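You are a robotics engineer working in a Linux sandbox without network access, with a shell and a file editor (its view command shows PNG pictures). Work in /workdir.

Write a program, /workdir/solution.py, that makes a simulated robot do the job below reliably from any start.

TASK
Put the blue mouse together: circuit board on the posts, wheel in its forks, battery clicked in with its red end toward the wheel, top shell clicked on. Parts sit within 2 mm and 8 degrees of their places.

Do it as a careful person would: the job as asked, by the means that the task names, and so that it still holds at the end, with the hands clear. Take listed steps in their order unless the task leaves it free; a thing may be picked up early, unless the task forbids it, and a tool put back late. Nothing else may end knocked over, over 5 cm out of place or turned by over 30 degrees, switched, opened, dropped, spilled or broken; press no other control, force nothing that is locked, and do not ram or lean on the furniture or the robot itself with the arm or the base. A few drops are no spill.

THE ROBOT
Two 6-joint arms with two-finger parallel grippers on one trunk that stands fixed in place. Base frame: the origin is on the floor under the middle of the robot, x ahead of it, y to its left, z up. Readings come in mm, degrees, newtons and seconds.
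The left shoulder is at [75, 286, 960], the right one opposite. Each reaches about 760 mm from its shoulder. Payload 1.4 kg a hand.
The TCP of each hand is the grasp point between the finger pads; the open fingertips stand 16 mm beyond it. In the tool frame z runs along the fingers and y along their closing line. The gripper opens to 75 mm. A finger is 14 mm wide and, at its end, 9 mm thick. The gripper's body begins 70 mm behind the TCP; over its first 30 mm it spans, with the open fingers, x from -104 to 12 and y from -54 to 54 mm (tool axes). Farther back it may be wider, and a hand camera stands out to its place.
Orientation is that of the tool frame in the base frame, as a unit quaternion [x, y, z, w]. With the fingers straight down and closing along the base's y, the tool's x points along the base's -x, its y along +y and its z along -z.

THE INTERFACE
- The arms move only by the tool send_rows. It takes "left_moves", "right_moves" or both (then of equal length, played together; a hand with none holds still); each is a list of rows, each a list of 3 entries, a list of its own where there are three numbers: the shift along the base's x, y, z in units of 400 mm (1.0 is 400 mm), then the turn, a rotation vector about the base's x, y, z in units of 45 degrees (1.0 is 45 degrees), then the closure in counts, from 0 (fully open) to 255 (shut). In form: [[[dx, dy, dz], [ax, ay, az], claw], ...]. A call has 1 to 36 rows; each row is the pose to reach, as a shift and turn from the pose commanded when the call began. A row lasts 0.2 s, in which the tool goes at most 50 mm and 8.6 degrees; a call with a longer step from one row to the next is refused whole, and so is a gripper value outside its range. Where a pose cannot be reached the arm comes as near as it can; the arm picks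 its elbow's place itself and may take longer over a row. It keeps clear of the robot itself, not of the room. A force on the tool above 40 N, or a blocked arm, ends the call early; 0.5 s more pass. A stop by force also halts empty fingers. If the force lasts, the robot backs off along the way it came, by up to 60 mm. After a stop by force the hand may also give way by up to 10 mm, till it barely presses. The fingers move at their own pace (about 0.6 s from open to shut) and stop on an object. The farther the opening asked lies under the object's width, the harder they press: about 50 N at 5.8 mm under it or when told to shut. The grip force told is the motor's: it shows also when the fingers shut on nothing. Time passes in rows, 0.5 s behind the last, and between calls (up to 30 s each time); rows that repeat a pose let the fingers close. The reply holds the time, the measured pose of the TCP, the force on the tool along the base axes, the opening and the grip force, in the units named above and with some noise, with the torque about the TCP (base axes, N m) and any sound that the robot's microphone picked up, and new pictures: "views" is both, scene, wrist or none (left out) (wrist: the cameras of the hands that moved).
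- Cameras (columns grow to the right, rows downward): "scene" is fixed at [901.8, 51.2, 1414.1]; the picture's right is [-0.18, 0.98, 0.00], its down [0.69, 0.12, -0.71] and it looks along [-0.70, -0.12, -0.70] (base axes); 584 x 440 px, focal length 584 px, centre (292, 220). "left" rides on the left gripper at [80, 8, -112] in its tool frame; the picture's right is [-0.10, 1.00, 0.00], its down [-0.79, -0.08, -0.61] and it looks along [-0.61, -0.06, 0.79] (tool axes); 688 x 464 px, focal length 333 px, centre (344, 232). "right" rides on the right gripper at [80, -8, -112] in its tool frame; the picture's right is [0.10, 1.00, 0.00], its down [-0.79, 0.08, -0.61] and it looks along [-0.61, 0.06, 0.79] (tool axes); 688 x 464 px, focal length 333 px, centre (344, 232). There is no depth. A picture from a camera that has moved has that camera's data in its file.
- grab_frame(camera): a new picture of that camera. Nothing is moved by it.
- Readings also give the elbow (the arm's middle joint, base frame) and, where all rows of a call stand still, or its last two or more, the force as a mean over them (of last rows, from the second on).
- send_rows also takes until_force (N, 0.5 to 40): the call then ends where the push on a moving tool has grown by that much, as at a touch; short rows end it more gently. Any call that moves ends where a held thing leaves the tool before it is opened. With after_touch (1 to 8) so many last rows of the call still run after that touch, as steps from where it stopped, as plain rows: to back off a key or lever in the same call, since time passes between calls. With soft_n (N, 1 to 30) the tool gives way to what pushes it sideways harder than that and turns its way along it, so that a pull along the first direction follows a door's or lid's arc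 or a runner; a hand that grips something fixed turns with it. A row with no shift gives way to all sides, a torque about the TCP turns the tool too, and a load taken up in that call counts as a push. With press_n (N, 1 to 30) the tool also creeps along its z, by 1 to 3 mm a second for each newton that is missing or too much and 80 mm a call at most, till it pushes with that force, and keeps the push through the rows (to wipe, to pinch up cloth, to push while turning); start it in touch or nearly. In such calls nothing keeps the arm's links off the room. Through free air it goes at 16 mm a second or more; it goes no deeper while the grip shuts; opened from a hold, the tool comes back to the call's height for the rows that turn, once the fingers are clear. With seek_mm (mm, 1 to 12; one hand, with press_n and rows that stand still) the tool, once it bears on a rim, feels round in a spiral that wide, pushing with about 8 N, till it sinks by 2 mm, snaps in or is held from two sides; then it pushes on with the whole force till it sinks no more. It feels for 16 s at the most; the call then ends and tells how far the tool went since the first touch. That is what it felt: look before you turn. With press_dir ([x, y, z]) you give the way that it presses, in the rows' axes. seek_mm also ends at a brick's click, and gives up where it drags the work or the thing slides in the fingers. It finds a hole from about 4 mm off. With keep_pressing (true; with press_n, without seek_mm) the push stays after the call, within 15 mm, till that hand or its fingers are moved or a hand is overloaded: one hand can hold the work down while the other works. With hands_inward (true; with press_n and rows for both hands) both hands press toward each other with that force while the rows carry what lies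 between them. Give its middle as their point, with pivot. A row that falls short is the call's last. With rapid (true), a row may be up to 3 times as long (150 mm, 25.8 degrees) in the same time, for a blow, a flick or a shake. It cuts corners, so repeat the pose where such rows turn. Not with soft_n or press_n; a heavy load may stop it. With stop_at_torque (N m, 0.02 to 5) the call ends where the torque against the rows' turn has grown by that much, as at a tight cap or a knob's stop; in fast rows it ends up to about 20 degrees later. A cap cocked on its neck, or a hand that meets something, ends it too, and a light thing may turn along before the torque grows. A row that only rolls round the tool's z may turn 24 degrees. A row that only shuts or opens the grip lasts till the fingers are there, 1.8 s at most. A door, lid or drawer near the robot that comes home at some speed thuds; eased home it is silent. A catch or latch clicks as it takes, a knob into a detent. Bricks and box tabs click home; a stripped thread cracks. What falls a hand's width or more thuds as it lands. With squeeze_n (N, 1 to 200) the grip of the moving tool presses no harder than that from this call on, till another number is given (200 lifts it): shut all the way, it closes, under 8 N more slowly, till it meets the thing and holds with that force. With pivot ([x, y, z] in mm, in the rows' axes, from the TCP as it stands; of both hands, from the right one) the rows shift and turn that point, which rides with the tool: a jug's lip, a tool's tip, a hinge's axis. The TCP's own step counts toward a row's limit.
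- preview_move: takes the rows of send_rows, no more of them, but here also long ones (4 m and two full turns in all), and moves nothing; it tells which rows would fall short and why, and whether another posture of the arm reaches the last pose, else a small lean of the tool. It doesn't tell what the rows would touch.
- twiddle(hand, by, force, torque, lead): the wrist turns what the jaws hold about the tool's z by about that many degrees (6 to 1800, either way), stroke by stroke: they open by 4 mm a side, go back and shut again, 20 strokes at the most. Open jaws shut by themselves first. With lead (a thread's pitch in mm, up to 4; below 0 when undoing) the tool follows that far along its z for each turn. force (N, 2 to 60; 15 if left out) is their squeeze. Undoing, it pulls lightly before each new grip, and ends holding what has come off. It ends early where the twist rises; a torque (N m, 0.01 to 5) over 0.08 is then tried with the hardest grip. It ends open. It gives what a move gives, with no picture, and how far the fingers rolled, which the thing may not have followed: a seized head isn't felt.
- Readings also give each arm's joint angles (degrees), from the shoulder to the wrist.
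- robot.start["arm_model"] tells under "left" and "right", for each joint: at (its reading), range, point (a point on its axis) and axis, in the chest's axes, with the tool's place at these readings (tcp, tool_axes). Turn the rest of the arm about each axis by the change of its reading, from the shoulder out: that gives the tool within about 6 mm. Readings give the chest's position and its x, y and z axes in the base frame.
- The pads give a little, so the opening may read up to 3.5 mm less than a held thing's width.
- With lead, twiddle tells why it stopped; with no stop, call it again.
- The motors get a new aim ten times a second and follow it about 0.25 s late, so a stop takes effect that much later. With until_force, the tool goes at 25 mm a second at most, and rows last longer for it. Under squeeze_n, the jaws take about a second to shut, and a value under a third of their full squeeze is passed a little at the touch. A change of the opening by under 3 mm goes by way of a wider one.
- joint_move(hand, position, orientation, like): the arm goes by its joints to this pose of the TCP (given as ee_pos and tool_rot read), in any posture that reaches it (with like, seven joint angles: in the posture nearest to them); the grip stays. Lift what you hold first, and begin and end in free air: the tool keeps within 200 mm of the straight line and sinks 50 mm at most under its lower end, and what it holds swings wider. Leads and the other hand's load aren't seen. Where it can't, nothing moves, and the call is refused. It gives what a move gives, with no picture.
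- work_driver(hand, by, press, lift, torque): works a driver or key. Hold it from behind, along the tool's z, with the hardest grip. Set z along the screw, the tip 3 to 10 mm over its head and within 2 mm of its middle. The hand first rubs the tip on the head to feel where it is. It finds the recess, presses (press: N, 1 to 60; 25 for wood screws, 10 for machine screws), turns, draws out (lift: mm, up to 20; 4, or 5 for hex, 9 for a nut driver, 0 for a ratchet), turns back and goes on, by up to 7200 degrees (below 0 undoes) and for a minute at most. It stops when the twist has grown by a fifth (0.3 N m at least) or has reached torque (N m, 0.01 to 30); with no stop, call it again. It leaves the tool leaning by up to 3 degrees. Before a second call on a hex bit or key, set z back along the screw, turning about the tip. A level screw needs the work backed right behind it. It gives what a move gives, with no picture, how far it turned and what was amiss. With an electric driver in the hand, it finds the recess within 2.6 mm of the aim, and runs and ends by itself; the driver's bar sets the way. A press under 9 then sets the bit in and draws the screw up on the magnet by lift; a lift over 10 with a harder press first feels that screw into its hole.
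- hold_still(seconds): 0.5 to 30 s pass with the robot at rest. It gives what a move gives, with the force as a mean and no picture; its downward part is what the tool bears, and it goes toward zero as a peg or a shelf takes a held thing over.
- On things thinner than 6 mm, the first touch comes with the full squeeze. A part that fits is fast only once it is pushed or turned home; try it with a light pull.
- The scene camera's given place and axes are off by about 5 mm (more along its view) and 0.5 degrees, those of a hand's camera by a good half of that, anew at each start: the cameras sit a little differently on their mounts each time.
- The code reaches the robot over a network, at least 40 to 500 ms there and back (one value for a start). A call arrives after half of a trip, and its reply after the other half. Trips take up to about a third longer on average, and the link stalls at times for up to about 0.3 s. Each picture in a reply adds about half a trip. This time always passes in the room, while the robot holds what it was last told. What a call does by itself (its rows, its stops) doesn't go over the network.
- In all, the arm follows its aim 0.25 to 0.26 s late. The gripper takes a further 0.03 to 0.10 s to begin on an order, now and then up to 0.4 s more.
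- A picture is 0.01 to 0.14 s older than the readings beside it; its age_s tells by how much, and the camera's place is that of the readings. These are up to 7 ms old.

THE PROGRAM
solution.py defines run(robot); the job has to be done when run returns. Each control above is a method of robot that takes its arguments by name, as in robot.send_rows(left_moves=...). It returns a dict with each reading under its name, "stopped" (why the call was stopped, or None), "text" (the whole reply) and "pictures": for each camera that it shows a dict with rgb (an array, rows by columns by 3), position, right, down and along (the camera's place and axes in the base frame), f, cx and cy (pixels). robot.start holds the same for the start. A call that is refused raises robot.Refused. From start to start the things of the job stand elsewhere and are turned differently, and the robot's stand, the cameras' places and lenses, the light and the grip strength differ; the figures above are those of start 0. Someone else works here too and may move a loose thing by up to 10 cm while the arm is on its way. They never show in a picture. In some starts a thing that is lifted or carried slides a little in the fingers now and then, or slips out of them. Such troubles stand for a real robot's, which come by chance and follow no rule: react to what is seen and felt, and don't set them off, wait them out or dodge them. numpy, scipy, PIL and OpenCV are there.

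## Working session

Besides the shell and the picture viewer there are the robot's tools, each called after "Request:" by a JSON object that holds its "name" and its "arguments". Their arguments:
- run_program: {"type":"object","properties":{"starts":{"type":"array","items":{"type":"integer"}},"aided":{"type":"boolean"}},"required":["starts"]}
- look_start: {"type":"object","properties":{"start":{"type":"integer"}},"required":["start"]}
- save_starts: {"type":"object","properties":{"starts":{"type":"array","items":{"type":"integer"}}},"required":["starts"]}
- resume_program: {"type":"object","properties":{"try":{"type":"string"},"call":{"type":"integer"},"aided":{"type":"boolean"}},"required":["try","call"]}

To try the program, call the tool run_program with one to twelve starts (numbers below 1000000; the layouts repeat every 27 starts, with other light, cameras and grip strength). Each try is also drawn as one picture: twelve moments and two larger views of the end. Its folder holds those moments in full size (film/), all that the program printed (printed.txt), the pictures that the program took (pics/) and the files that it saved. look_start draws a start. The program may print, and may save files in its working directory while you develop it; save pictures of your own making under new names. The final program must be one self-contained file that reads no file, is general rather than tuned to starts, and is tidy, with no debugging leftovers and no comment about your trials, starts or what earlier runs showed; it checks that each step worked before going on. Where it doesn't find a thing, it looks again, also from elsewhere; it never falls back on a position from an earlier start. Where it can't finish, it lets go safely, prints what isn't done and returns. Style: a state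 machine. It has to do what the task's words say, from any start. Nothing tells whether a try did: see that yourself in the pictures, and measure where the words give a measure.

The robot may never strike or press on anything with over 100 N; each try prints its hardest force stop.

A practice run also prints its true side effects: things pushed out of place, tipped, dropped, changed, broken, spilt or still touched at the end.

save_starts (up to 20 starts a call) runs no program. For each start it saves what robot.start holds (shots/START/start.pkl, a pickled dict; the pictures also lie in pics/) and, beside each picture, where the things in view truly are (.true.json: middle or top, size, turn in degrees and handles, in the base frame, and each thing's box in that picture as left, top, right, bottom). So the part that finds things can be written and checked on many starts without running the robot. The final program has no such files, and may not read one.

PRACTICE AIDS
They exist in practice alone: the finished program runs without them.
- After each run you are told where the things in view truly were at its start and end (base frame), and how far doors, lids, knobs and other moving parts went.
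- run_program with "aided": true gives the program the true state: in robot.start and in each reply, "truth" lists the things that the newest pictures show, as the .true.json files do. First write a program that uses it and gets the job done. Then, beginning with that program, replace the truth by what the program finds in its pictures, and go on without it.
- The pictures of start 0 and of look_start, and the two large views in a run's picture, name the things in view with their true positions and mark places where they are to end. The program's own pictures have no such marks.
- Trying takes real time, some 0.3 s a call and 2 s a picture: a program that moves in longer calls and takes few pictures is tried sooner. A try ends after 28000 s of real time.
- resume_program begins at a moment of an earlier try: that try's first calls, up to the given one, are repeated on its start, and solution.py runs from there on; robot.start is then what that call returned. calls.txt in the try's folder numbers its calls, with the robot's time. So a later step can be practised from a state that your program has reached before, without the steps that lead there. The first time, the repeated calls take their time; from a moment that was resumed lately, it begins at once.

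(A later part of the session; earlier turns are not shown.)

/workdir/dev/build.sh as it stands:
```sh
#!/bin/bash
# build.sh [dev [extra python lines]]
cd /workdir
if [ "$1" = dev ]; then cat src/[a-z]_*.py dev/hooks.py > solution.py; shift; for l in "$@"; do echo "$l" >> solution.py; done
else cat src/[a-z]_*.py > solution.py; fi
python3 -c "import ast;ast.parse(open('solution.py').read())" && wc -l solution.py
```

Request:
{"name": "run_program", "arguments": {"starts": [101,102,103,104,105,106,107,108,109,110]}}

```text
start 101: the program ran to its end; ended at 318 s after 186 calls; force stops 0; side effects: none; picture: runs/028_start101/film.png
truly, at the start (base frame, mm): mouse circuit board middle [342.0, 158.0, 778.0], turned -169.0 degrees; orange scroll wheel middle [386.0, 89.0, 777.0], turned -45.0 degrees; mouse battery middle [461.0, -36.0, 771.0], turned -45.0 degrees; blue top shell middle [506.0, -81.0, 778.0], turned -45.0 degrees; yellow screwdriver middle [307.0, 304.0, 766.0], turned 129.0 degrees; mouse bottom shell middle [410.0, 14.0, 772.0], turned -45.0 degrees; shallow service tray middle [414.0, 11.0, 770.0], turned -45.0 degrees; 8 mm case screw middle [482.0, 179.0, 772.0], turned 153.0 degrees; 6 mm case screw middle [469.0, 197.0, 768.0], turned 48.0 degrees; screw tub middle [499.0, 191.0, 787.0], turned -45.0 degrees; 6 mm case screw middle [487.0, 192.0, 767.0], turned 164.0 degrees; 6 mm case screw middle [485.0, 203.0, 767.0], turned 91.0 degrees; 6 mm case screw middle [481.0, 217.0, 767.0], turned -83.0 degrees; 8 mm case screw middle [502.0, 185.0, 773.0], turned 155.0 degrees; 6 mm case screw middle [497.0, 222.0, 767.0], turned 125.0 degrees; smartphone middle [387.0, 325.0, 764.0], turned -55.0 degrees
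truly, at the end (base frame, mm): mouse circuit board middle [429.0, 30.0, 779.0], turned -45.0 degrees; orange scroll wheel middle [433.0, 35.0, 785.0], turned -45.0 degrees; mouse battery middle [394.0, -5.0, 774.0], turned -46.0 degrees; blue top shell middle [410.0, 11.0, 786.0], turned -45.0 degrees; yellow screwdriver middle [307.0, 304.0, 766.0], turned 129.0 degrees; green screwdriver middle [298.0, 457.0, 771.0], turned 43.0 degrees; smartphone middle [387.0, 325.0, 764.0], turned -55.0 degrees; screw tub middle [499.0, 191.0, 787.0], turned -45.0 degrees; 8 mm case screw middle [522.0, 202.0, 772.0], turned 159.0 degrees; mouse bottom shell middle [410.0, 11.0, 772.0], turned -45.0 degrees; shallow service tray middle [413.0, 11.0, 770.0], turned -45.0 degrees; bench drawer middle [393.0, 89.0, 661.0], slid to 0.0 (shut 0.0, open 300.0)
truly, parts that move: bench drawer slides from 0 (shut) to 300 (open) mm: 0 at the start, 0 to 0 on the way, 0 at the end
Setback with the battery: the bottom shell is not seen.
Setback with the battery: the bottom shell was not where it had been.
The mouse is put together.

start 102: the program ran to its end; ended at 306 s after 178 calls; force stops 0; side effects: none; picture: runs/028_start102/film.png
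truly, at the start (base frame, mm): mouse circuit board middle [265.0, 168.0, 769.0], turned -65.0 degrees; orange scroll wheel middle [421.0, 124.0, 777.0], turned -45.0 degrees; mouse battery middle [496.0, -1.0, 771.0], turned -45.0 degrees; blue top shell middle [541.0, -46.0, 778.0], turned -45.0 degrees; mouse bottom shell middle [445.0, 50.0, 772.0], turned -45.0 degrees; yellow screwdriver middle [342.0, 340.0, 766.0], turned 129.0 degrees; shallow service tray middle [449.0, 46.0, 770.0], turned -45.0 degrees; 6 mm case screw middle [500.0, 206.0, 767.0], turned -145.0 degrees; smartphone middle [422.0, 360.0, 764.0], turned -55.0 degrees; 8 mm case screw middle [515.0, 204.0, 768.0], turned 166.0 degrees; 8 mm case screw middle [517.0, 215.0, 772.0], turned 153.0 degrees; 6 mm case screw middle [516.0, 220.0, 767.0], turned -33.0 degrees; 8 mm case screw middle [529.0, 214.0, 772.0], turned -133.0 degrees; 6 mm case screw middle [522.0, 227.0, 767.0], turned 164.0 degrees; screw tub middle [534.0, 226.0, 787.0], turned -45.0 degrees; 8 mm case screw middle [526.0, 223.0, 770.0], turned 55.0 degrees
truly, at the end (base frame, mm): mouse circuit board middle [465.0, 70.0, 779.0], turned -45.0 degrees; orange scroll wheel middle [469.0, 74.0, 785.0], turned -45.0 degrees; mouse battery middle [429.0, 35.0, 774.0], turned -45.0 degrees; blue top shell middle [445.0, 50.0, 786.0], turned -45.0 degrees; smartphone middle [422.0, 360.0, 764.0], turned -55.0 degrees; 6 mm case screw middle [500.0, 206.0, 767.0], turned -145.0 degrees; 6 mm case screw middle [526.0, 292.0, 767.0], turned 2.0 degrees; 8 mm case screw middle [517.0, 215.0, 772.0], turned 153.0 degrees; 6 mm case screw middle [516.0, 220.0, 767.0], turned -33.0 degrees; 8 mm case screw middle [515.0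, 204.0, 768.0], turned 166.0 degrees; 6 mm case screw middle [522.0, 227.0, 767.0], turned 164.0 degrees; 6 mm case screw middle [526.0, 240.0, 768.0], turned -177.0 degrees; screw tub middle [534.0, 226.0, 787.0], turned -45.0 degrees; 8 mm case screw middle [526.0, 223.0, 770.0], turned 55.0 degrees; 8 mm case screw middle [529.0, 214.0, 772.0], turned -133.0 degrees; 6 mm case screw middle [541.0, 249.0, 769.0], turned 90.0 degrees
truly, parts that move: bench drawer slides from 0 (shut) to 300 (open) mm: 0 at the start, 0 to 0 on the way, 0 at the end
Setback with the circuit board: it is not seen where it lay.
The mouse is put together.

start 103: the program ran to its end; ended at 316 s after 195 calls; force stops 0; side effects: none; picture: runs/028_start103/film.png
truly, at the start (base frame, mm): mouse circuit board middle [425.0, 272.0, 773.0], turned 26.0 degrees; orange scroll wheel middle [456.0, 230.0, 777.0], turned -45.0 degrees; mouse battery middle [531.0, 105.0, 771.0], turned -45.0 degrees; blue top shell middle [576.0, 60.0, 778.0], turned -45.0 degrees; yellow screwdriver middle [377.0, 446.0, 766.0], turned 129.0 degrees; mouse bottom shell middle [481.0, 156.0, 772.0], turned -45.0 degrees; shallow service tray middle [484.0, 152.0, 770.0], turned -45.0 degrees; 8 mm case screw middle [523.0, 334.0, 769.0], turned -135.0 degrees; 6 mm case screw middle [535.0, 313.0, 767.0], turned -145.0 degrees; 8 mm case screw middle [548.0, 295.0, 767.0], turned 60.0 degrees; 8 mm case screw middle [553.0, 300.0, 767.0], turned -108.0 degrees; 8 mm case screw middle [552.0, 321.0, 772.0], turned 153.0 degrees; 8 mm case screw middle [562.0, 317.0, 773.0], turned -108.0 degrees; smartphone middle [457.0, 466.0, 764.0], turned -55.0 degrees; 8 mm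 case screw middle [564.0, 320.0, 772.0], turned -133.0 degrees; 6 mm case screw middle [551.0, 359.0, 767.0], turned -83.0 degrees
truly, at the end (base frame, mm): orange scroll wheel middle [504.0, 183.0, 785.0], turned -46.0 degrees; mouse battery middle [464.0, 143.0, 775.0], turned -45.0 degrees; blue top shell middle [480.0, 159.0, 786.0], turned -45.0 degrees; yellow screwdriver middle [377.0, 446.0, 766.0], turned 129.0 degrees; green screwdriver middle [368.0, 598.0, 771.0], turned 43.0 degrees; smartphone middle [457.0, 466.0, 764.0], turned -55.0 degrees; 8 mm case screw middle [523.0, 334.0, 769.0], turned -135.0 degrees; mouse bottom shell middle [480.0, 159.0, 772.0], turned -45.0 degrees; 6 mm case screw middle [535.0, 313.0, 767.0], turned -145.0 degrees; shallow service tray middle [484.0, 152.0, 770.0], turned -45.0 degrees; 8 mm case screw middle [552.0, 321.0, 772.0], turned 153.0 degrees; 8 mm case screw middle [548.0, 295.0, 767.0], turned 60.0 degrees; 8 mm case screw middle [553.0, 300.0, 767.0], turned -108.0 degrees; 6 mm case screw middle [551.0, 359.0, 767.0], turned -83.0 degrees; 8 mm case screw middle [562.0, 317.0, 773.0], turned -108.0 degrees; 8 mm case screw middle [564.0, 320.0, 772.0], turned -133.0 degrees
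truly, parts that move: bench drawer slides from 0 (shut) to 300 (open) mm: 0 at the start, 0 to 0 on the way, 0 at the end
Setback with the top shell: the arm was stopped: stopped in row 7 (right hand): the held thing left the tool; the commanded pose is now the measured one.
The mouse is put together.

start 104: the program ran to its end; ended at 428 s after 249 calls; force stops 0; side effects: none; picture: runs/028_start104/film.png
truly, at the start (base frame, mm): mouse circuit board middle [317.0, 84.0, 769.0], turned -166.0 degrees; orange scroll wheel middle [456.0, 18.0, 777.0], turned -45.0 degrees; mouse battery middle [532.0, -107.0, 771.0], turned -45.0 degrees; blue top shell middle [576.0, -152.0, 778.0], turned -45.0 degrees; yellow screwdriver middle [377.0, 234.0, 766.0], turned 129.0 degrees; mouse bottom shell middle [481.0, -56.0, 772.0], turned -45.0 degrees; shallow service tray middle [484.0, -60.0, 770.0], turned -45.0 degrees; 8 mm case screw middle [523.0, 122.0, 769.0], turned -135.0 degrees; smartphone middle [457.0, 254.0, 764.0], turned -55.0 degrees; green screwdriver middle [368.0, 386.0, 771.0], turned 43.0 degrees; 6 mm case screw middle [532.0, 132.0, 767.0], turned 163.0 degrees; 6 mm case screw middle [538.0, 117.0, 767.0], turned -123.0 degrees; 6 mm case screw middle [542.0, 110.0, 767.0], turned 129.0 degrees; 6 mm case screw middle [545.0, 129.0, 767.0], turned 2.0 degrees; 8 mm case screw middle [551.0, 98.0, 768.0], turned 166.0 degrees; 8 mm case screw middle [548.0, 83.0, 767.0], turned 60.0 degrees
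truly, at the end (base frame, mm): mouse circuit board middle [494.0, -39.0, 779.0], turned -46.0 degrees; orange scroll wheel middle [498.0, -34.0, 785.0], turned -45.0 degrees; mouse battery middle [459.0, -74.0, 775.0], turned -45.0 degrees; blue top shell middle [475.0, -59.0, 786.0], turned -45.0 degrees; yellow screwdriver middle [377.0, 234.0, 766.0], turned 129.0 degrees; smartphone middle [457.0, 254.0, 764.0], turned -55.0 degrees; keyboard tray middle [91.0, 374.0, 653.0], slid to 0.0 (shut 0.0, open 240.0); 8 mm case screw middle [523.0, 122.0, 769.0], turned -135.0 degrees; 6 mm case screw middle [561.0, 186.0, 767.0], turned 2.0 degrees; 6 mm case screw middle [532.0, 132.0, 767.0], turned 163.0 degrees; mouse bottom shell middle [475.0, -59.0, 772.0], turned -45.0 degrees; 6 mm case screw middle [552.0, 147.0, 767.0], turned -83.0 degrees; shallow service tray middle [484.0, -59.0, 770.0], turned -45.0 degrees; 6 mm case screw middle [545.0, 129.0, 767.0], turned 2.0 degrees; 6 mm case screw middle [538.0, 117.0, 767.0], turned -123.0 degrees; 6 mm case screw middle [542.0, 110.0, 767.0], turned 129.0 degrees
truly, parts that move: bench drawer slides from 0 (shut) to 300 (open) mm: 0 at the start, 0 to 0 on the way, 0 at the end; keyboard tray slides from 0 (shut) to 240 (open) mm: 0 at the start, 0 to 0 on the way, 0 at the end
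Setback with the circuit board: it has stopped 7 mm above its seat.
Setback with the circuit board: it has stopped 6 mm above its seat.
The mouse is put together.

start 105: the program ran to its end; ended at 344 s after 220 calls; force stops 0; side effects: none; picture: runs/028_start105/film.png
truly, at the start (base frame, mm): mouse circuit board middle [253.0, 133.0, 769.0], turned -29.0 degrees; orange scroll wheel middle [350.0, 53.0, 777.0], turned -45.0 degrees; mouse battery middle [425.0, -72.0, 771.0], turned -45.0 degrees; blue top shell middle [470.0, -116.0, 778.0], turned -45.0 degrees; yellow screwdriver middle [271.0, 269.0, 766.0], turned 129.0 degrees; 6 mm case screw middle [426.0, 167.0, 767.0], turned 163.0 degrees; 6 mm case screw middle [432.0, 152.0, 767.0], turned -123.0 degrees; 6 mm case screw middle [433.0, 162.0, 768.0], turned 48.0 degrees; 6 mm case screw middle [436.0, 145.0, 767.0], turned 129.0 degrees; 8 mm case screw middle [446.0, 144.0, 772.0], turned 153.0 degrees; smartphone middle [351.0, 289.0, 764.0], turned -55.0 degrees; 6 mm case screw middle [442.0, 139.0, 768.0], turned -98.0 degrees; 6 mm case screw middle [445.0, 182.0, 767.0], turned -83.0 degrees; 6 mm case screw middle [445.0, 150.0, 767.0], turned -33.0 degrees; 8 mm case screw middle [456.0, 140.0, 773.0], turned -108.0 degrees; 6 mm case screw middle [450.0, 168.0, 767.0], turned 91.0 degrees
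truly, at the end (base frame, mm): mouse circuit board middle [393.0, 0.0, 779.0], turned -45.0 degrees; orange scroll wheel middle [397.0, 4.0, 785.0], turned -44.0 degrees; mouse battery middle [358.0, -36.0, 775.0], turned -44.0 degrees; blue top shell middle [374.0, -20.0, 786.0], turned -44.0 degrees; green screwdriver middle [262.0, 422.0, 771.0], turned 43.0 degrees; yellow screwdriver middle [271.0, 269.0, 766.0], turned 129.0 degrees; smartphone middle [351.0, 289.0, 764.0], turned -55.0 degrees; eraser middle [353.0, 379.0, 764.0], turned -43.0 degrees; wired mouse middle [426.0, 381.0, 779.0], turned -57.0 degrees; keypad phone middle [376.0, 443.0, 766.0], turned -58.0 degrees; monitor plug middle [242.0, 500.0, 767.0], turned 34.0 degrees; keyboard receiver middle [180.0, 513.0, 789.0], turned 138.0 degrees; memory stick middle [503.0, 309.0, 823.0], turned -130.0 degrees; memory stick middle [515.0, 311.0, 820.0], turned 51.0 degrees; memory stick middle [518.0, 325.0, 817.0], turned -124.0 degrees; memory stick middle [525.0, 334.0, 814.0], turned -124.0 degrees
truly, parts that move: bench drawer slides from 0 (shut) to 300 (open) mm: 0 at the start, 0 to 0 on the way, 0 at the end
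Setback with the circuit board: it has stopped 6 mm above its seat.
Setback with the circuit board: it has stopped 6 mm above its seat.
The mouse is put together.

start 106: the program ran to its end; ended at 332 s after 180 calls; force stops 0; side effects: none; picture: runs/028_start106/film.png
truly, at the start (base frame, mm): mouse circuit board middle [275.0, 64.0, 778.0], turned -69.0 degrees; orange scroll wheel middle [386.0, 89.0, 777.0], turned -45.0 degrees; mouse battery middle [461.0, -36.0, 771.0], turned -45.0 degrees; blue top shell middle [506.0, -81.0, 778.0], turned -45.0 degrees; yellow screwdriver middle [307.0, 304.0, 766.0], turned 129.0 degrees; 6 mm case screw middle [469.0, 198.0, 768.0], turned 48.0 degrees; 8 mm case screw middle [482.0, 180.0, 772.0], turned 153.0 degrees; 6 mm case screw middle [480.0, 185.0, 767.0], turned -33.0 degrees; 8 mm case screw middle [491.0, 176.0, 773.0], turned -108.0 degrees; mouse bottom shell middle [410.0, 14.0, 772.0], turned -45.0 degrees; 6 mm case screw middle [481.0, 217.0, 767.0], turned -83.0 degrees; 6 mm case screw middle [485.0, 204.0, 767.0], turned 91.0 degrees; 8 mm case screw middle [494.0, 179.0, 772.0], turned -133.0 degrees; smartphone middle [387.0, 325.0, 764.0], turned -55.0 degrees; 6 mm case screw middle [487.0, 192.0, 767.0], turned 164.0 degrees; screw tub middle [499.0, 191.0, 787.0], turned -45.0 degrees
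truly, at the end (base frame, mm): mouse circuit board middle [431.0, 35.0, 779.0], turned -45.0 degrees; orange scroll wheel middle [435.0, 40.0, 785.0], turned -45.0 degrees; mouse battery middle [395.0, 0.0, 775.0], turned -45.0 degrees; blue top shell middle [411.0, 16.0, 786.0], turned -44.0 degrees; yellow screwdriver middle [307.0, 304.0, 766.0], turned 129.0 degrees; green screwdriver middle [297.0, 457.0, 771.0], turned 43.0 degrees; smartphone middle [387.0, 325.0, 764.0], turned -55.0 degrees; eraser middle [389.0, 415.0, 764.0], turned -43.0 degrees; wired mouse middle [462.0, 417.0, 779.0], turned -57.0 degrees; keypad phone middle [411.0, 478.0, 766.0], turned -58.0 degrees; 8 mm case screw middle [482.0, 180.0, 772.0], turned 153.0 degrees; screw tub middle [499.0, 191.0, 787.0], turned -45.0 degrees; 8 mm case screw middle [494.0, 179.0, 772.0], turned -133.0 degrees; 8 mm case screw middle [514.0, 199.0, 770.0], turned -88.0 degrees; pink box middle [594.0, 351.0, 814.0], turned -40.0 degrees; mouse bottom shell middle [411.0, 16.0, 772.0], turned -45.0 degrees
truly, parts that move: bench drawer slides from 0 (shut) to 300 (open) mm: 0 at the start, 0 to 0 on the way, 0 at the end
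The mouse is put together.

start 107: the program ran to its end; ended at 361 s after 236 calls; force stops 0; side effects: none; picture: runs/028_start107/film.png
truly, at the start (base frame, mm): mouse circuit board middle [366.0, 82.0, 777.0], turned 140.0 degrees; orange scroll wheel middle [456.0, 18.0, 777.0], turned -45.0 degrees; mouse battery middle [531.0, -107.0, 771.0], turned -45.0 degrees; blue top shell middle [580.0, -164.0, 778.0], turned -39.0 degrees; keyboard receiver middle [286.0, 477.0, 789.0], turned 138.0 degrees; near right cooler screw middle [226.0, 536.0, 800.0], turned to 0.0 degrees (shut 0.0, open 1080.0); cooler fan middle [224.0, 589.0, 822.0], turned to -0.0 degrees (shut 0.0, open 360.0); monitor plug middle [349.0, 465.0, 767.0], turned 34.0 degrees; far right cooler screw middle [277.0, 592.0, 800.0], turned to 0.0 degrees (shut 0.0, open 1080.0); processor cooler middle [224.0, 589.0, 802.0], turned -42.0 degrees; green screwdriver middle [368.0, 386.0, 771.0], turned 43.0 degrees; fan lead middle [292.0, 613.0, 810.0]; fan plug middle [311.0, 590.0, 779.0], turned -42.0 degrees; fitted mainboard middle [244.0, 623.0, 788.0], turned -42.0 degrees; far right mainboard screw middle [383.0, 616.0, 774.0], turned to 1080.0 degrees (shut 0.0, open 1080.0); mains connector middle [441.0, 565.0, 769.0], turned 45.0 degrees
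truly, at the end (base frame, mm): mouse circuit board middle [498.0, -36.0, 779.0], turned -45.0 degrees; orange scroll wheel middle [502.0, -32.0, 785.0], turned -44.0 degrees; mouse battery middle [462.0, -72.0, 775.0], turned -45.0 degrees; blue top shell middle [478.0, -56.0, 786.0], turned -45.0 degrees; green screwdriver middle [368.0, 386.0, 771.0], turned 43.0 degrees; keyboard receiver middle [286.0, 477.0, 789.0], turned 138.0 degrees; monitor plug middle [349.0, 465.0, 767.0], turned 34.0 degrees; yellow screwdriver middle [377.0, 234.0, 766.0], turned 129.0 degrees; eraser middle [460.0, 344.0, 764.0], turned -43.0 degrees; smartphone middle [457.0, 254.0, 764.0], turned -55.0 degrees; cooler fan middle [224.0, 589.0, 822.0], turned to -0.0 degrees (shut 0.0, open 360.0); keypad phone middle [482.0, 407.0, 766.0], turned -58.0 degrees; processor cooler middle [224.0, 589.0, 802.0], turned -42.0 degrees; wired mouse middle [532.0, 346.0, 779.0], turned -57.0 degrees; fitted mainboard middle [244.0, 623.0, 788.0], turned -42.0 degrees; keyboard tray middle [91.0, 374.0, 653.0], slid to 0.0 (shut 0.0, open 240.0)
truly, parts that move: near right cooler screw turns from 0 (shut) to 1080 (open) degrees: 0 at the start, 0 to 0 on the way, 0 at the end; cooler fan turns from 0 (shut) to 360 (open) degrees: -0 at the start, -0 to -0 on the way, -0 at the end; far right cooler screw turns from 0 (shut) to 1080 (open) degrees: 0 at the start, 0 to 0 on the way, 0 at the end; far right mainboard screw turns from 0 (shut) to 1080 (open) degrees: 1080 at the start, 1080 to 1080 on the way, 1080 at the end; bench drawer slides from 0 (shut) to 300 (open) mm: 0 at the start, 0 to 0 on the way, 0 at the end; keyboard tray slides from 0 (shut) to 240 (open) mm: 0 at the start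, 0 to 0 on the way, 0 at the end
Setback with the circuit board: it has stopped 6 mm above its seat.
Setback with the top shell: there was no room for a finger beside it.
The mouse is put together.

start 108: the program ran to its end; ended at 394 s after 219 calls; force stops 0; side effects: none; picture: runs/028_start108/film.png
truly, at the start (base frame, mm): mouse circuit board middle [544.0, -49.0, 776.0], turned 112.0 degrees; orange scroll wheel middle [350.0, 53.0, 777.0], turned -45.0 degrees; mouse battery middle [425.0, -72.0, 771.0], turned -45.0 degrees; blue top shell middle [470.0, -117.0, 778.0], turned -45.0 degrees; yellow screwdriver middle [271.0, 269.0, 766.0], turned 129.0 degrees; 6 mm case screw middle [432.0, 152.0, 767.0], turned -123.0 degrees; 8 mm case screw middle [446.0, 144.0, 772.0], turned 153.0 degrees; 6 mm case screw middle [433.0, 162.0, 768.0], turned 48.0 degrees; 6 mm case screw middle [431.0, 177.0, 767.0], turned 51.0 degrees; 8 mm case screw middle [456.0, 140.0, 773.0], turned -108.0 degrees; 6 mm case screw middle [445.0, 150.0, 767.0], turned -33.0 degrees; screw tub middle [464.0, 156.0, 787.0], turned -45.0 degrees; 6 mm case screw middle [452.0, 156.0, 767.0], turned 164.0 degrees; 6 mm case screw middle [450.0, 168.0, 767.0], turned 91.0 degrees; mouse bottom shell middle [375.0, -21.0, 772.0], turned -45.0 degrees; 6 mm case screw middle [446.0, 182.0, 767.0], turned -83.0 degrees
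truly, at the end (base frame, mm): mouse circuit board middle [396.0, -3.0, 779.0], turned -44.0 degrees; orange scroll wheel middle [400.0, 1.0, 785.0], turned -44.0 degrees; mouse battery middle [360.0, -39.0, 775.0], turned -45.0 degrees; blue top shell middle [376.0, -23.0, 786.0], turned -45.0 degrees; green screwdriver middle [262.0, 421.0, 771.0], turned 43.0 degrees; yellow screwdriver middle [271.0, 269.0, 766.0], turned 129.0 degrees; smartphone middle [351.0, 289.0, 764.0], turned -55.0 degrees; eraser middle [354.0, 379.0, 764.0], turned -43.0 degrees; keyboard receiver middle [180.0, 512.0, 789.0], turned 138.0 degrees; monitor plug middle [243.0, 500.0, 767.0], turned 34.0 degrees; wired mouse middle [426.0, 381.0, 779.0], turned -57.0 degrees; keypad phone middle [376.0, 443.0, 766.0], turned -58.0 degrees; memory stick middle [503.0, 309.0, 823.0], turned -130.0 degrees; 6 mm case screw middle [431.0, 177.0, 767.0], turned 51.0 degrees; 6 mm case screw middle [426.0, 167.0, 767.0], turned 163.0 degrees; 6 mm case screw middle [452.0, 209.0, 767.0], turned 36.0 degrees
truly, parts that move: bench drawer slides from 0 (shut) to 300 (open) mm: 0 at the start, 0 to 0 on the way, 0 at the end
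The mouse is put together.

start 109: the program ran to its end; ended at 453 s after 233 calls; force stops 0; side effects: none; picture: runs/028_start109/film.png
truly, at the start (base frame, mm): mouse circuit board middle [459.0, 96.0, 777.0], turned -155.0 degrees; orange scroll wheel middle [456.0, 18.0, 777.0], turned -45.0 degrees; mouse battery middle [531.0, -107.0, 771.0], turned -45.0 degrees; blue top shell middle [576.0, -152.0, 778.0], turned -45.0 degrees; near right cooler screw middle [226.0, 536.0, 800.0], turned to 0.0 degrees (shut 0.0, open 1080.0); cooler fan middle [224.0, 589.0, 822.0], turned to -0.0 degrees (shut 0.0, open 360.0); monitor plug middle [349.0, 465.0, 767.0], turned 34.0 degrees; far right cooler screw middle [277.0, 592.0, 800.0], turned to 0.0 degrees (shut 0.0, open 1080.0); processor cooler middle [224.0, 589.0, 802.0], turned -42.0 degrees; green screwdriver middle [368.0, 386.0, 771.0], turned 43.0 degrees; fan lead middle [292.0, 613.0, 810.0]; processor socket lever middle [229.0, 569.0, 778.0], turned to -0.0 degrees (shut 0.0, open 120.0); fan plug middle [311.0, 590.0, 779.0], turned -42.0 degrees; fitted mainboard middle [244.0, 623.0, 788.0], turned -42.0 degrees; far right mainboard screw middle [383.0, 616.0, 774.0], turned to 1080.0 degrees (shut 0.0, open 1080.0); mains connector middle [441.0, 565.0, 769.0], turned 45.0 degrees
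truly, at the end (base frame, mm): mouse circuit board middle [498.0, -38.0, 779.0], turned -45.0 degrees; orange scroll wheel middle [502.0, -34.0, 785.0], turned -45.0 degrees; mouse battery middle [462.0, -73.0, 774.0], turned -45.0 degrees; blue top shell middle [478.0, -57.0, 786.0], turned -45.0 degrees; green screwdriver middle [368.0, 386.0, 771.0], turned 43.0 degrees; yellow screwdriver middle [377.0, 234.0, 766.0], turned 129.0 degrees; eraser middle [460.0, 344.0, 764.0], turned -43.0 degrees; smartphone middle [457.0, 254.0, 764.0], turned -55.0 degrees; keypad phone middle [482.0, 407.0, 766.0], turned -58.0 degrees; wired mouse middle [532.0, 346.0, 779.0], turned -57.0 degrees; keyboard tray middle [91.0, 374.0, 653.0], slid to 0.0 (shut 0.0, open 240.0); memory stick middle [609.0, 274.0, 823.0], turned -130.0 degrees; 6 mm case screw middle [560.0, 172.0, 767.0], turned 36.0 degrees; mouse bottom shell middle [478.0, -57.0, 772.0], turned -45.0 degrees; 6 mm case screw middle [553.0, 146.0, 767.0], turned -83.0 degrees; memory stick middle [624.0, 290.0, 817.0], turned -124.0 degrees
truly, parts that move: near right cooler screw turns from 0 (shut) to 1080 (open) degrees: 0 at the start, 0 to 0 on the way, 0 at the end; cooler fan turns from 0 (shut) to 360 (open) degrees: -0 at the start, -0 to -0 on the way, -0 at the end; far right cooler screw turns from 0 (shut) to 1080 (open) degrees: 0 at the start, 0 to 0 on the way, 0 at the end; processor socket lever turns from 0 (shut) to 120 (open) degrees: -0 at the start, -0 to -0 on the way, -0 at the end; far right mainboard screw turns from 0 (shut) to 1080 (open) degrees: 1080 at the start, 1080 to 1080 on the way, 1080 at the end; bench drawer slides from 0 (shut) to 300 (open) mm: 0 at the start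, 0 to 0 on the way, 0 at the end; keyboard tray slides from 0 (shut) to 240 (open) mm: 0 at the start, 0 to 0 on the way, 0 at the end
Setback with the circuit board: there is no way to grasp it.
Setback with the circuit board: there is no way to grasp it.
Setback with the circuit board: it has stopped 3 mm above its seat.
The mouse is put together.

start 110: the program ran to its end; ended at 382 s after 213 calls; force stops 0; side effects: none; picture: runs/028_start110/film.png
truly, at the start (base frame, mm): mouse circuit board middle [482.0, 229.0, 775.0], turned 62.0 degrees; orange scroll wheel middle [421.0, 195.0, 777.0], turned -45.0 degrees; mouse battery middle [496.0, 70.0, 771.0], turned -45.0 degrees; blue top shell middle [541.0, 25.0, 778.0], turned -45.0 degrees; yellow screwdriver middle [342.0, 410.0, 766.0], turned 129.0 degrees; smartphone middle [422.0, 431.0, 764.0], turned -55.0 degrees; 8 mm case screw middle [517.0, 286.0, 772.0], turned 153.0 degrees; mouse bottom shell middle [445.0, 120.0, 772.0], turned -45.0 degrees; 6 mm case screw middle [516.0, 323.0, 767.0], turned -83.0 degrees; 6 mm case screw middle [520.0, 310.0, 767.0], turned 91.0 degrees; 6 mm case screw middle [522.0, 298.0, 767.0], turned 164.0 degrees; screw tub middle [534.0, 297.0, 787.0], turned -45.0 degrees; shallow service tray middle [449.0, 117.0, 770.0], turned -45.0 degrees; 8 mm case screw middle [537.0, 292.0, 773.0], turned 155.0 degrees; 6 mm case screw middle [532.0, 328.0, 767.0], turned 125.0 degrees; 6 mm case screw middle [541.0, 320.0, 769.0], turned 90.0 degrees
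truly, at the end (base frame, mm): orange scroll wheel middle [468.0, 144.0, 785.0], turned -45.0 degrees; blue top shell middle [444.0, 121.0, 786.0], turned -46.0 degrees; yellow screwdriver middle [342.0, 410.0, 766.0], turned 129.0 degrees; green screwdriver middle [333.0, 563.0, 771.0], turned 43.0 degrees; smartphone middle [422.0, 431.0, 764.0], turned -55.0 degrees; mouse bottom shell middle [444.0, 121.0, 772.0], turned -45.0 degrees; eraser middle [424.0, 521.0, 764.0], turned -43.0 degrees; screw tub middle [534.0, 297.0, 787.0], turned -45.0 degrees; shallow service tray middle [449.0, 117.0, 770.0], turned -45.0 degrees; bench drawer middle [428.0, 195.0, 661.0], slid to 0.0 (shut 0.0, open 300.0); wired mouse middle [497.0, 523.0, 779.0], turned -57.0 degrees; memory stick middle [574.0, 451.0, 823.0], turned -130.0 degrees; keyboard receiver middle [251.0, 654.0, 789.0], turned 138.0 degrees; monitor plug middle [313.0, 641.0, 767.0], turned 34.0 degrees; memory stick middle [586.0, 453.0, 820.0], turned 51.0 degrees; keypad phone middle [447.0, 584.0, 766.0], turned -58.0 degrees
truly, parts that move: bench drawer slides from 0 (shut) to 300 (open) mm: 0 at the start, 0 to 0 on the way, 0 at the end; Enter key slides from 0 (shut) to 4 (open) mm: -0 at the start, -0 to -0 on the way, -0 at the end
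The mouse is put together.
```

View /workdir/runs/028_start103/film.png

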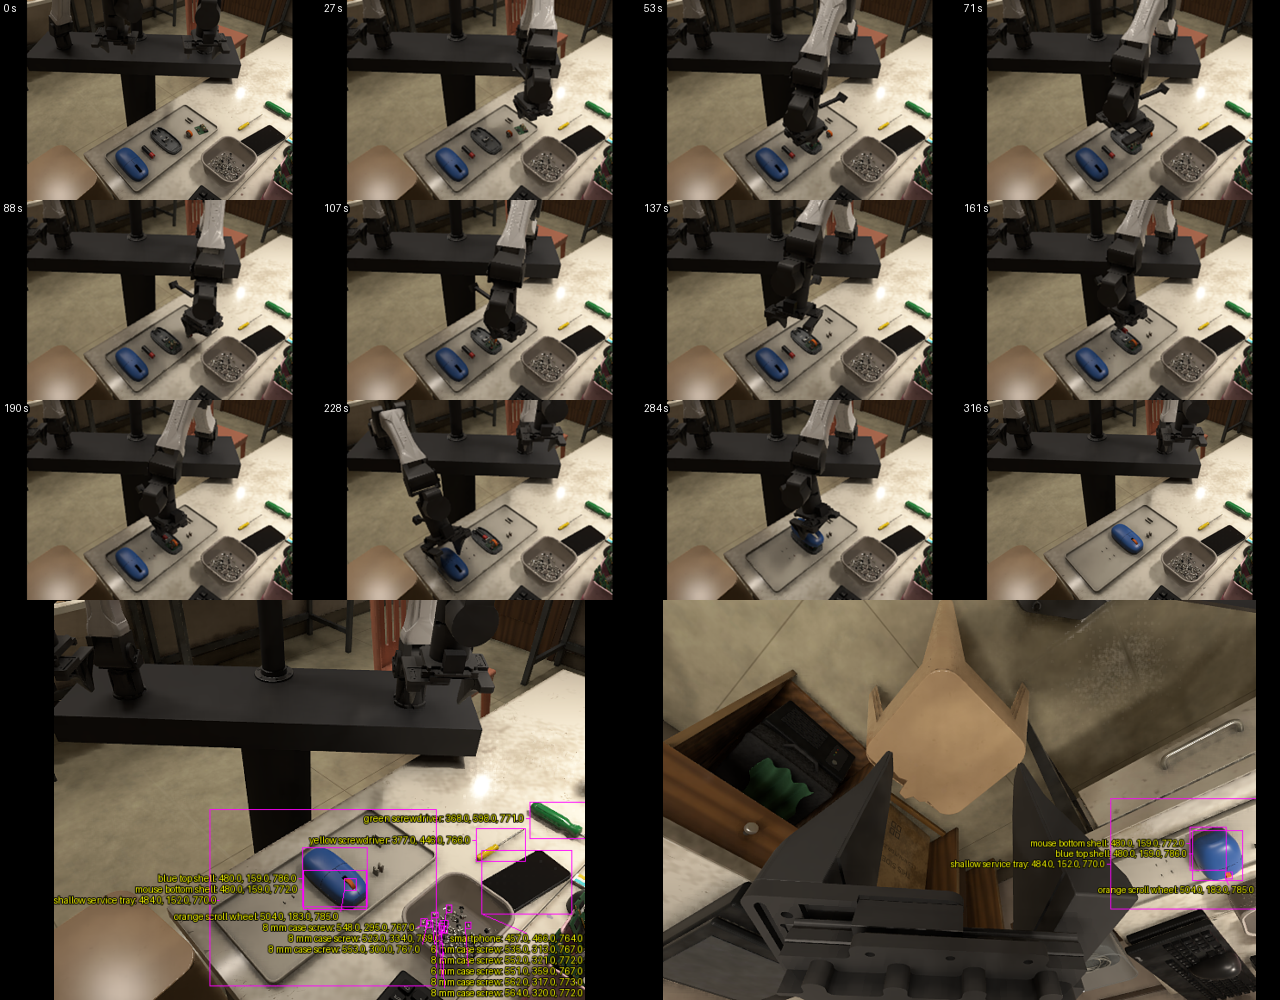

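```bash
cd /workdir; ls runs/028_start103 runs/028_start103/pics | head -70; cat runs/028_start103/calls.txt | sed -n 140,170p; cat dev/replay.py dev/show.py dev/sum.sh dev/log.sh dev/ed.py; cat dev/lib.py
```

```text
runs/028_start103:
calls.txt
film
film.png
pics
printed.txt
solution.py

runs/028_start103/pics:
000_left.json
000_left.png
000_right.json
000_right.png
000_scene.json
000_scene.png
004_left.json
004_left.png
006_left.json
006_left.png
009_left.json
009_left.png
013_left.json
013_left.png
016_left.json
016_left.png
021_left.json
021_left.png
025_left.json
025_left.png
027_left.json
027_left.png
030_left.json
030_left.png
036_left.json
036_left.png
052_left.json
052_left.png
054_left.json
054_left.png
058_left.json
058_left.png
062_left.json
062_left.png
066_left.json
066_left.png
072_left.json
072_left.png
074_left.json
074_left.png
078_left.json
078_left.png
084_left.json
084_left.png
105_left.json
105_left.png
108_left.json
108_left.png
112_left.json
112_left.png
115_left.json
115_left.png
119_left.json
119_left.png
122_left.json
122_left.png
124_left.json
124_left.png
128_left.json
128_left.png
131_left.json
140 225.8 s grab_frame
141 227.8 s send_rows
142 229.4 s send_rows
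143 231.2 s send_rows
144 231.3 s grab_frame
145 234.2 s send_rows
146 236.0 s send_rows
147 241.2 s send_rows
148 241.9 s joint_move
149 245.8 s send_rows
150 245.9 s grab_frame
151 249.9 s send_rows
152 253.2 s send_rows
153 253.3 s grab_frame
154 255.9 s send_rows
155 257.3 s send_rows
156 257.4 s grab_frame
157 259.2 s send_rows
158 260.6 s send_rows
159 260.7 s grab_frame
160 262.6 s send_rows
161 264.4 s send_rows
162 264.5 s grab_frame
163 266.7 s send_rows
164 266.8 s grab_frame
165 269.8 s send_rows
166 271.2 s send_rows
167 272.6 s send_rows
168 274.1 s send_rows
169 274.1 s grab_frame
170 276.9 s send_rows
from lib import *
import io
class _Spy: pass
class _U(pickle.Unpickler):
    def persistent_load(s,k):
        if k in('spy','none'): return None
        if k.startswith('cls:'): return globals()[k[4:]]
        return next(p for p in PART.values() if 'part:'+p.name==k)
def looks(run):
    L=load(run); out={}
    for l in L['looks']:
        l['belief'],l['known']=_U(io.BytesIO(l['belief'])).load(); l['pic']=Picture(l['raw']); out[l['call']]=l
    return out
def d6(a,b): return difference(a,b)*[1,1,1,57.3,57.3,57.3]
import sys
from replay import *
# show.py RUN part call call ... : believed pose before the look, and the free fit
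run,name=sys.argv[1:3]; L=looks(run); part=PART[name]; ims=[]
for c in map(int,sys.argv[3:]):
    l=L[c]; b=l['belief']; pic=l['pic']; side=l['camera'].split()[0]
    model=assembled(tuple(p for p in ORDER if p.name in l['seated'])) if part is BASE else part.model
    others=[(gripper(b.arms[side].opening),b.between(l['camera'],side).frame)]
    others+=[(p.model,b.between(l['camera'],p.name).frame) for p in (TUB,BASE,*ORDER) if p.name in l['known'] and p is not part and not (part is BASE and p.name in l['seated'])]
    s=Sighting(b,pic,l['camera'],part.name,model,others,part.spreads(3,4)).seek()
    cen=pic.project(apply(s.fit.frame,part.centre)); z=float(np.clip(300/(model.length*pic.focal/s.fit.frame[2,3]),1.2,4))
    ims.append(label(overlay(pic,[],z,cen,(420,400)),'%d'%c))
    im=overlay(pic,[],z,cen,(420,400)); e=Edges(pic,model,s.fit.frame,others); lo=cen-np.array((420,400))/2/z
    if len(e):
        e.scan(3); w=e.match(np.zeros(len(e)),1.2)[1]
        for u,ww in zip((e.pixels-lo)*z,w): cv2.circle(im,tuple(np.round(u*8).astype(int)),7,(0,255,0) if ww>0.2 else (0,0,255),-1,cv2.LINE_AA,3)
    ims.append(label(im,'%.2f s%.1f'%(s.score,s.surprise)))
sheet(ims,4,'a')
#!/bin/bash
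# sum.sh RUN : one short digest for each start of a run
for d in /workdir/runs/$1*; do echo "--- $(basename $d): $(grep '^END' $d/detail.txt) | $(grep -E '^(The mouse|Not done)' $d/detail.txt)"; grep -E '^(Setback|Traceback)' $d/detail.txt | cut -c1-110 | uniq -c; done
#!/bin/bash
# log.sh RUNDIRPREFIX from to [all]
f=$(ls -d /workdir/runs/$1* | head -1)/detail.txt
if [ -n "$4" ]; then cat $f; else grep -v "^    shift" $f; fi | sed 's/  */ /g; s/\[ /[/g; s/ [0-9.]*s$//' | cut -c1-150 | sed -n "/$2/,/$3/p"
def sub(f,a,b,n=1):
    f='/workdir/src/'+[x for x in __import__('os').listdir('/workdir/src') if x.startswith(f)][0]
    s=open(f).read(); assert s.count(a)>=1,(f,a); assert n==0 or s.count(a)==1,('several',f,a); open(f,'w').write(s.replace(a,b))
import glob as _g
for _f in sorted(_g.glob('/workdir/src/[a-z]_*.py')): exec(compile(open(_f).read(),_f,'exec'))
from tools import *
np.set_printoptions(precision=2,suppress=True,linewidth=170)
class Fake:
    def __init__(s,start): s.start=start
def shot(i): return pickle.load(open(f'/workdir/shots/{i}/start.pkl','rb'))
import json
NAMES={'mouse circuit board':'board','orange scroll wheel':'wheel','mouse battery':'battery','blue top shell':'top','mouse bottom shell':'base','shallow service tray':'tray'}
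def truth(i):
    th={}
    for c in ('left','right','scene'):
        for t in json.load(open(f'/workdir/shots/{i}/pics/000_{c}.true.json'))['things']:
            if t['name'] in NAMES: th[NAMES[t['name']]]=t
    w=th['wheel']; B=pose(w['centre'],turn(w['yaw']*DEG*Z))@pose([70,-35,-13])
    out=dict(base=B,wheel=B@pose([-70,35,13]),battery=B@pose([72,0,7]),top=B@pose([135,0,0]),tub=B@pose([-62,188,-4]))
    if 'top' in th: out['top']=pose(np.array(th['top']['centre'])-[0,0,14],turn(th['top']['yaw']*DEG*Z))
    b=th['board']; out['board']=pose(b['centre'],turn(b['yaw']*DEG*Z))@pose([0,0,-9]); out['tilt']=b['tilt']
    return out
def overlay(pic,placed,s=2,centre=None,box=None,gamma=.75,spacing=2.0):
    im0=(255*(pic.rgb[:,:,::-1]/255.)**gamma).astype(np.uint8)
    if centre is None: lo=np.array([0.,0]); size=pic.size*s
    else: lo=np.asarray(centre)-np.array(box)/2/s; size=np.array(box)
    im=cv2.warpAffine(im0,np.array([[s,0,-lo[0]*s],[0,s,-lo[1]*s]]),tuple(int(v) for v in size),flags=cv2.INTER_CUBIC)
    for k,(m,f) in enumerate(placed):
        e=Edges(pic,m,f,placed[:k]+placed[k+1:],spacing=spacing)
        if not len(e): continue
        e.scan(3); w=e.match(np.zeros(len(e)),1.2)[1]
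        for u,ww in zip((e.pixels-lo)*s,w): cv2.circle(im,tuple(np.round(u*8).astype(int)),6,(0,255,0) if ww>0.2 else (0,0,255),-1,cv2.LINE_AA,3)
    return im
PART=dict(base=BASE,board=BOARD,wheel=WHEEL,battery=BATTERY,top=TOP)
```

```bash
cd /workdir; cp solution.py dev/keep/solution_028.py; dev/build.sh dev; cat dev/tools.py; ls dev
```

```text
1978 solution.py
import pickle, numpy as np, cv2, glob
def load(run):
    d=glob.glob(f'/workdir/runs/{run}*')[0]
    return pickle.load(open(d+'/log.pkl','rb'))
def pics(log):
    out=[]
    for l in log:
        for c,p in l['rep'].get('pictures',{}).items():
            out.append((l['tag'],c,p))
    return out
def bgr(p): return np.ascontiguousarray(p['rgb'][:,:,::-1])
def proj(p,X):
    X=np.atleast_2d(X)-p['position']
    z=X@p['along']
    return np.stack([p['cx']+p['f']*(X@p['right'])/z,p['cy']+p['f']*(X@p['down'])/z],1)
def crop(im,c,w,h,s,interp=cv2.INTER_CUBIC):
    M=np.array([[s,0,-(c[0]-w/2)*s],[0,s,-(c[1]-h/2)*s]],float)
    return cv2.warpAffine(im,M,(int(w*s),int(h*s)),flags=interp)
def sheet(ims,n,name):
    h=max(i.shape[0] for i in ims); w=max(i.shape[1] for i in ims)
    ims=[cv2.copyMakeBorder(i if i.ndim==3 else cv2.cvtColor(i,cv2.COLOR_GRAY2BGR),0,h-i.shape[0],0,w-i.shape[1],cv2.BORDER_CONSTANT) for i in ims]
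    while len(ims)%n: ims.append(np.zeros_like(ims[0]))
    cv2.imwrite(f'/workdir/view/{name}.png',np.vstack([np.hstack(ims[i:i+n]) for i in range(0,len(ims),n)]))
def label(im,t):
    im=im.copy(); cv2.putText(im,t,(4,16),0,0.55,(0,0,0),3); cv2.putText(im,t,(4,16),0,0.55,(0,255,255),1); return im
b0.txt
b1.txt
base.pkl
battery.pkl
bench.py
bench2.py
bench3.py
bias.py
bias2.py
board.pkl
board2.pkl
build.sh
bviews.pkl
calib.py
ed.py
ex1.py
ex2.py
ex3.py
ex4.py
ex5.py
ex6.py
ex7.py
ex8.py
ex9.py
explib.py
feat.pk
feat.py
feat2.py
finger.pkl
fit_all.py
fit_base.py
fit_finger.py
fits.pk
fric.py
hooks.py
keep
kfit.py
kfit2.py
kin.py
known.pk
known.py
lib.py
log.sh
mkref.py
mkset.py
p_log.py
p_shade.py
part.sh
plot.py
prof.py
ref004.pkl
ref005.pkl
ref006.pkl
ref007.pkl
refA.pk
refB.pk
replay.py
set.pk
shapes.py
show.py
sum.sh
t1.py
t10.py
t11.py
t12.py
t13.py
t2.py
t3.py
t4.py
t5.py
t6.py
t7.py
t8.py
t9.py
tools.py
top.pkl
tubfit.py
wheel.pkl
wild.txt
```

Request:
{"name": "run_program", "arguments": {"starts": [101,109]}}

```text
start 101: the program ran to its end; ended at 301 s after 177 calls; force stops 0; side effects: none; picture: runs/029_start101/film.png
truly, at the start (base frame, mm): mouse circuit board middle [342.0, 158.0, 778.0], turned -169.0 degrees; orange scroll wheel middle [386.0, 89.0, 777.0], turned -45.0 degrees; mouse battery middle [461.0, -36.0, 771.0], turned -45.0 degrees; blue top shell middle [506.0, -81.0, 778.0], turned -45.0 degrees; yellow screwdriver middle [307.0, 304.0, 766.0], turned 129.0 degrees; mouse bottom shell middle [410.0, 14.0, 772.0], turned -45.0 degrees; shallow service tray middle [414.0, 11.0, 770.0], turned -45.0 degrees; 8 mm case screw middle [482.0, 179.0, 772.0], turned 153.0 degrees; 6 mm case screw middle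 [469.0, 197.0, 768.0], turned 48.0 degrees; screw tub middle [499.0, 191.0, 787.0], turned -45.0 degrees; 6 mm case screw middle [487.0, 192.0, 767.0], turned 164.0 degrees; 6 mm case screw middle [485.0, 203.0, 767.0], turned 91.0 degrees; 6 mm case screw middle [481.0, 217.0, 767.0], turned -83.0 degrees; 8 mm case screw middle [502.0, 185.0, 773.0], turned 155.0 degrees; 6 mm case screw middle [497.0, 222.0, 767.0], turned 125.0 degrees; smartphone middle [387.0, 325.0, 764.0], turned -55.0 degrees
truly, at the end (base frame, mm): mouse circuit board middle [431.0, 32.0, 779.0], turned -43.0 degrees; orange scroll wheel middle [435.0, 36.0, 785.0], turned -44.0 degrees; mouse battery middle [396.0, -3.0, 774.0], turned -46.0 degrees; blue top shell middle [412.0, 12.0, 786.0], turned -44.0 degrees; yellow screwdriver middle [307.0, 304.0, 766.0], turned 129.0 degrees; green screwdriver middle [298.0, 457.0, 771.0], turned 43.0 degrees; smartphone middle [387.0, 325.0, 764.0], turned -55.0 degrees; screw tub middle [499.0, 191.0, 787.0], turned -45.0 degrees; 8 mm case screw middle [522.0, 202.0, 772.0], turned 159.0 degrees; pink box middle [594.0, 351.0, 814.0], turned -40.0 degrees; mouse bottom shell middle [412.0, 12.0, 772.0], turned -45.0 degrees; shallow service tray middle [413.0, 11.0, 770.0], turned -45.0 degrees; bench drawer middle [393.0, 89.0, 661.0], slid to 0.0 (shut 0.0, open 300.0)
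truly, parts that move: bench drawer slides from 0 (shut) to 300 (open) mm: 0 at the start, 0 to 0 on the way, 0 at the end
The mouse is put together.
END calls 177 t=301 cpu=34

start 109: the program ran to its end; ended at 741 s after 401 calls; force stops 0; side effects: none; picture: runs/029_start109/film.png
truly, at the start (base frame, mm): mouse circuit board middle [459.0, 96.0, 777.0], turned -155.0 degrees; orange scroll wheel middle [456.0, 18.0, 777.0], turned -45.0 degrees; mouse battery middle [531.0, -107.0, 771.0], turned -45.0 degrees; blue top shell middle [576.0, -152.0, 778.0], turned -45.0 degrees; near right cooler screw middle [226.0, 536.0, 800.0], turned to 0.0 degrees (shut 0.0, open 1080.0); cooler fan middle [224.0, 589.0, 822.0], turned to -0.0 degrees (shut 0.0, open 360.0); monitor plug middle [349.0, 465.0, 767.0], turned 34.0 degrees; far right cooler screw middle [277.0, 592.0, 800.0], turned to 0.0 degrees (shut 0.0, open 1080.0); processor cooler middle [224.0, 589.0, 802.0], turned -42.0 degrees; green screwdriver middle [368.0, 386.0, 771.0], turned 43.0 degrees; fan lead middle [292.0, 613.0, 810.0]; processor socket lever middle [229.0, 569.0, 778.0], turned to -0.0 degrees (shut 0.0, open 120.0); fan plug middle [311.0, 590.0, 779.0], turned -42.0 degrees; fitted mainboard middle [244.0, 623.0, 788.0], turned -42.0 degrees; far right mainboard screw middle [383.0, 616.0, 774.0], turned to 1080.0 degrees (shut 0.0, open 1080.0); mains connector middle [441.0, 565.0, 769.0], turned 45.0 degrees
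truly, at the end (base frame, mm): mouse circuit board middle [494.0, -44.0, 779.0], turned -44.0 degrees; orange scroll wheel middle [498.0, -40.0, 785.0], turned -44.0 degrees; mouse battery middle [459.0, -79.0, 775.0], turned -45.0 degrees; blue top shell middle [474.0, -63.0, 786.0], turned -44.0 degrees; green screwdriver middle [368.0, 386.0, 771.0], turned 43.0 degrees; yellow screwdriver middle [377.0, 234.0, 766.0], turned 129.0 degrees; eraser middle [460.0, 344.0, 764.0], turned -43.0 degrees; smartphone middle [457.0, 254.0, 764.0], turned -55.0 degrees; keypad phone middle [482.0, 407.0, 766.0], turned -58.0 degrees; wired mouse middle [532.0, 346.0, 779.0], turned -57.0 degrees; keyboard tray middle [91.0, 374.0, 653.0], slid to 0.0 (shut 0.0, open 240.0); mouse bottom shell middle [474.0, -63.0, 772.0], turned -44.0 degrees; memory stick middle [609.0, 274.0, 823.0], turned -130.0 degrees; 6 mm case screw middle [537.0, 141.0, 767.0], turned 52.0 degrees; shallow service tray middle [484.0, -60.0, 770.0], turned -45.0 degrees; 6 mm case screw middle [559.0, 173.0, 767.0], turned 36.0 degrees
truly, parts that move: near right cooler screw turns from 0 (shut) to 1080 (open) degrees: 0 at the start, 0 to 0 on the way, 0 at the end; cooler fan turns from 0 (shut) to 360 (open) degrees: -0 at the start, -0 to -0 on the way, -0 at the end; far right cooler screw turns from 0 (shut) to 1080 (open) degrees: 0 at the start, 0 to 0 on the way, 0 at the end; processor socket lever turns from 0 (shut) to 120 (open) degrees: -0 at the start, -0 to -0 on the way, -0 at the end; far right mainboard screw turns from 0 (shut) to 1080 (open) degrees: 1080 at the start, 1080 to 1080 on the way, 1080 at the end; bench drawer slides from 0 (shut) to 300 (open) mm: 0 at the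 start, 0 to 0 on the way, 0 at the end; keyboard tray slides from 0 (shut) to 240 (open) mm: 0 at the start, 0 to 0 on the way, 0 at the end
Setback with the circuit board: there is no way to grasp it.
Setback with the circuit board: there is no way to grasp it.
Setback with the circuit board: it has stopped 12 mm above its seat.
Setback with the circuit board: it has stopped 12 mm above its seat.
Setback with the circuit board: the bottom shell is not seen.
Setback with the circuit board: it has stopped 12 mm above its seat.
Setback with the circuit board: it has stopped 12 mm above its seat.
Setback with the circuit board: it has stopped 6 mm above its seat.
Setback with the circuit board: it has stopped 5 mm above its seat.
Setback with the circuit board: it has stopped 6 mm above its seat.
The mouse is put together.
END calls 401 t=741 cpu=157
```

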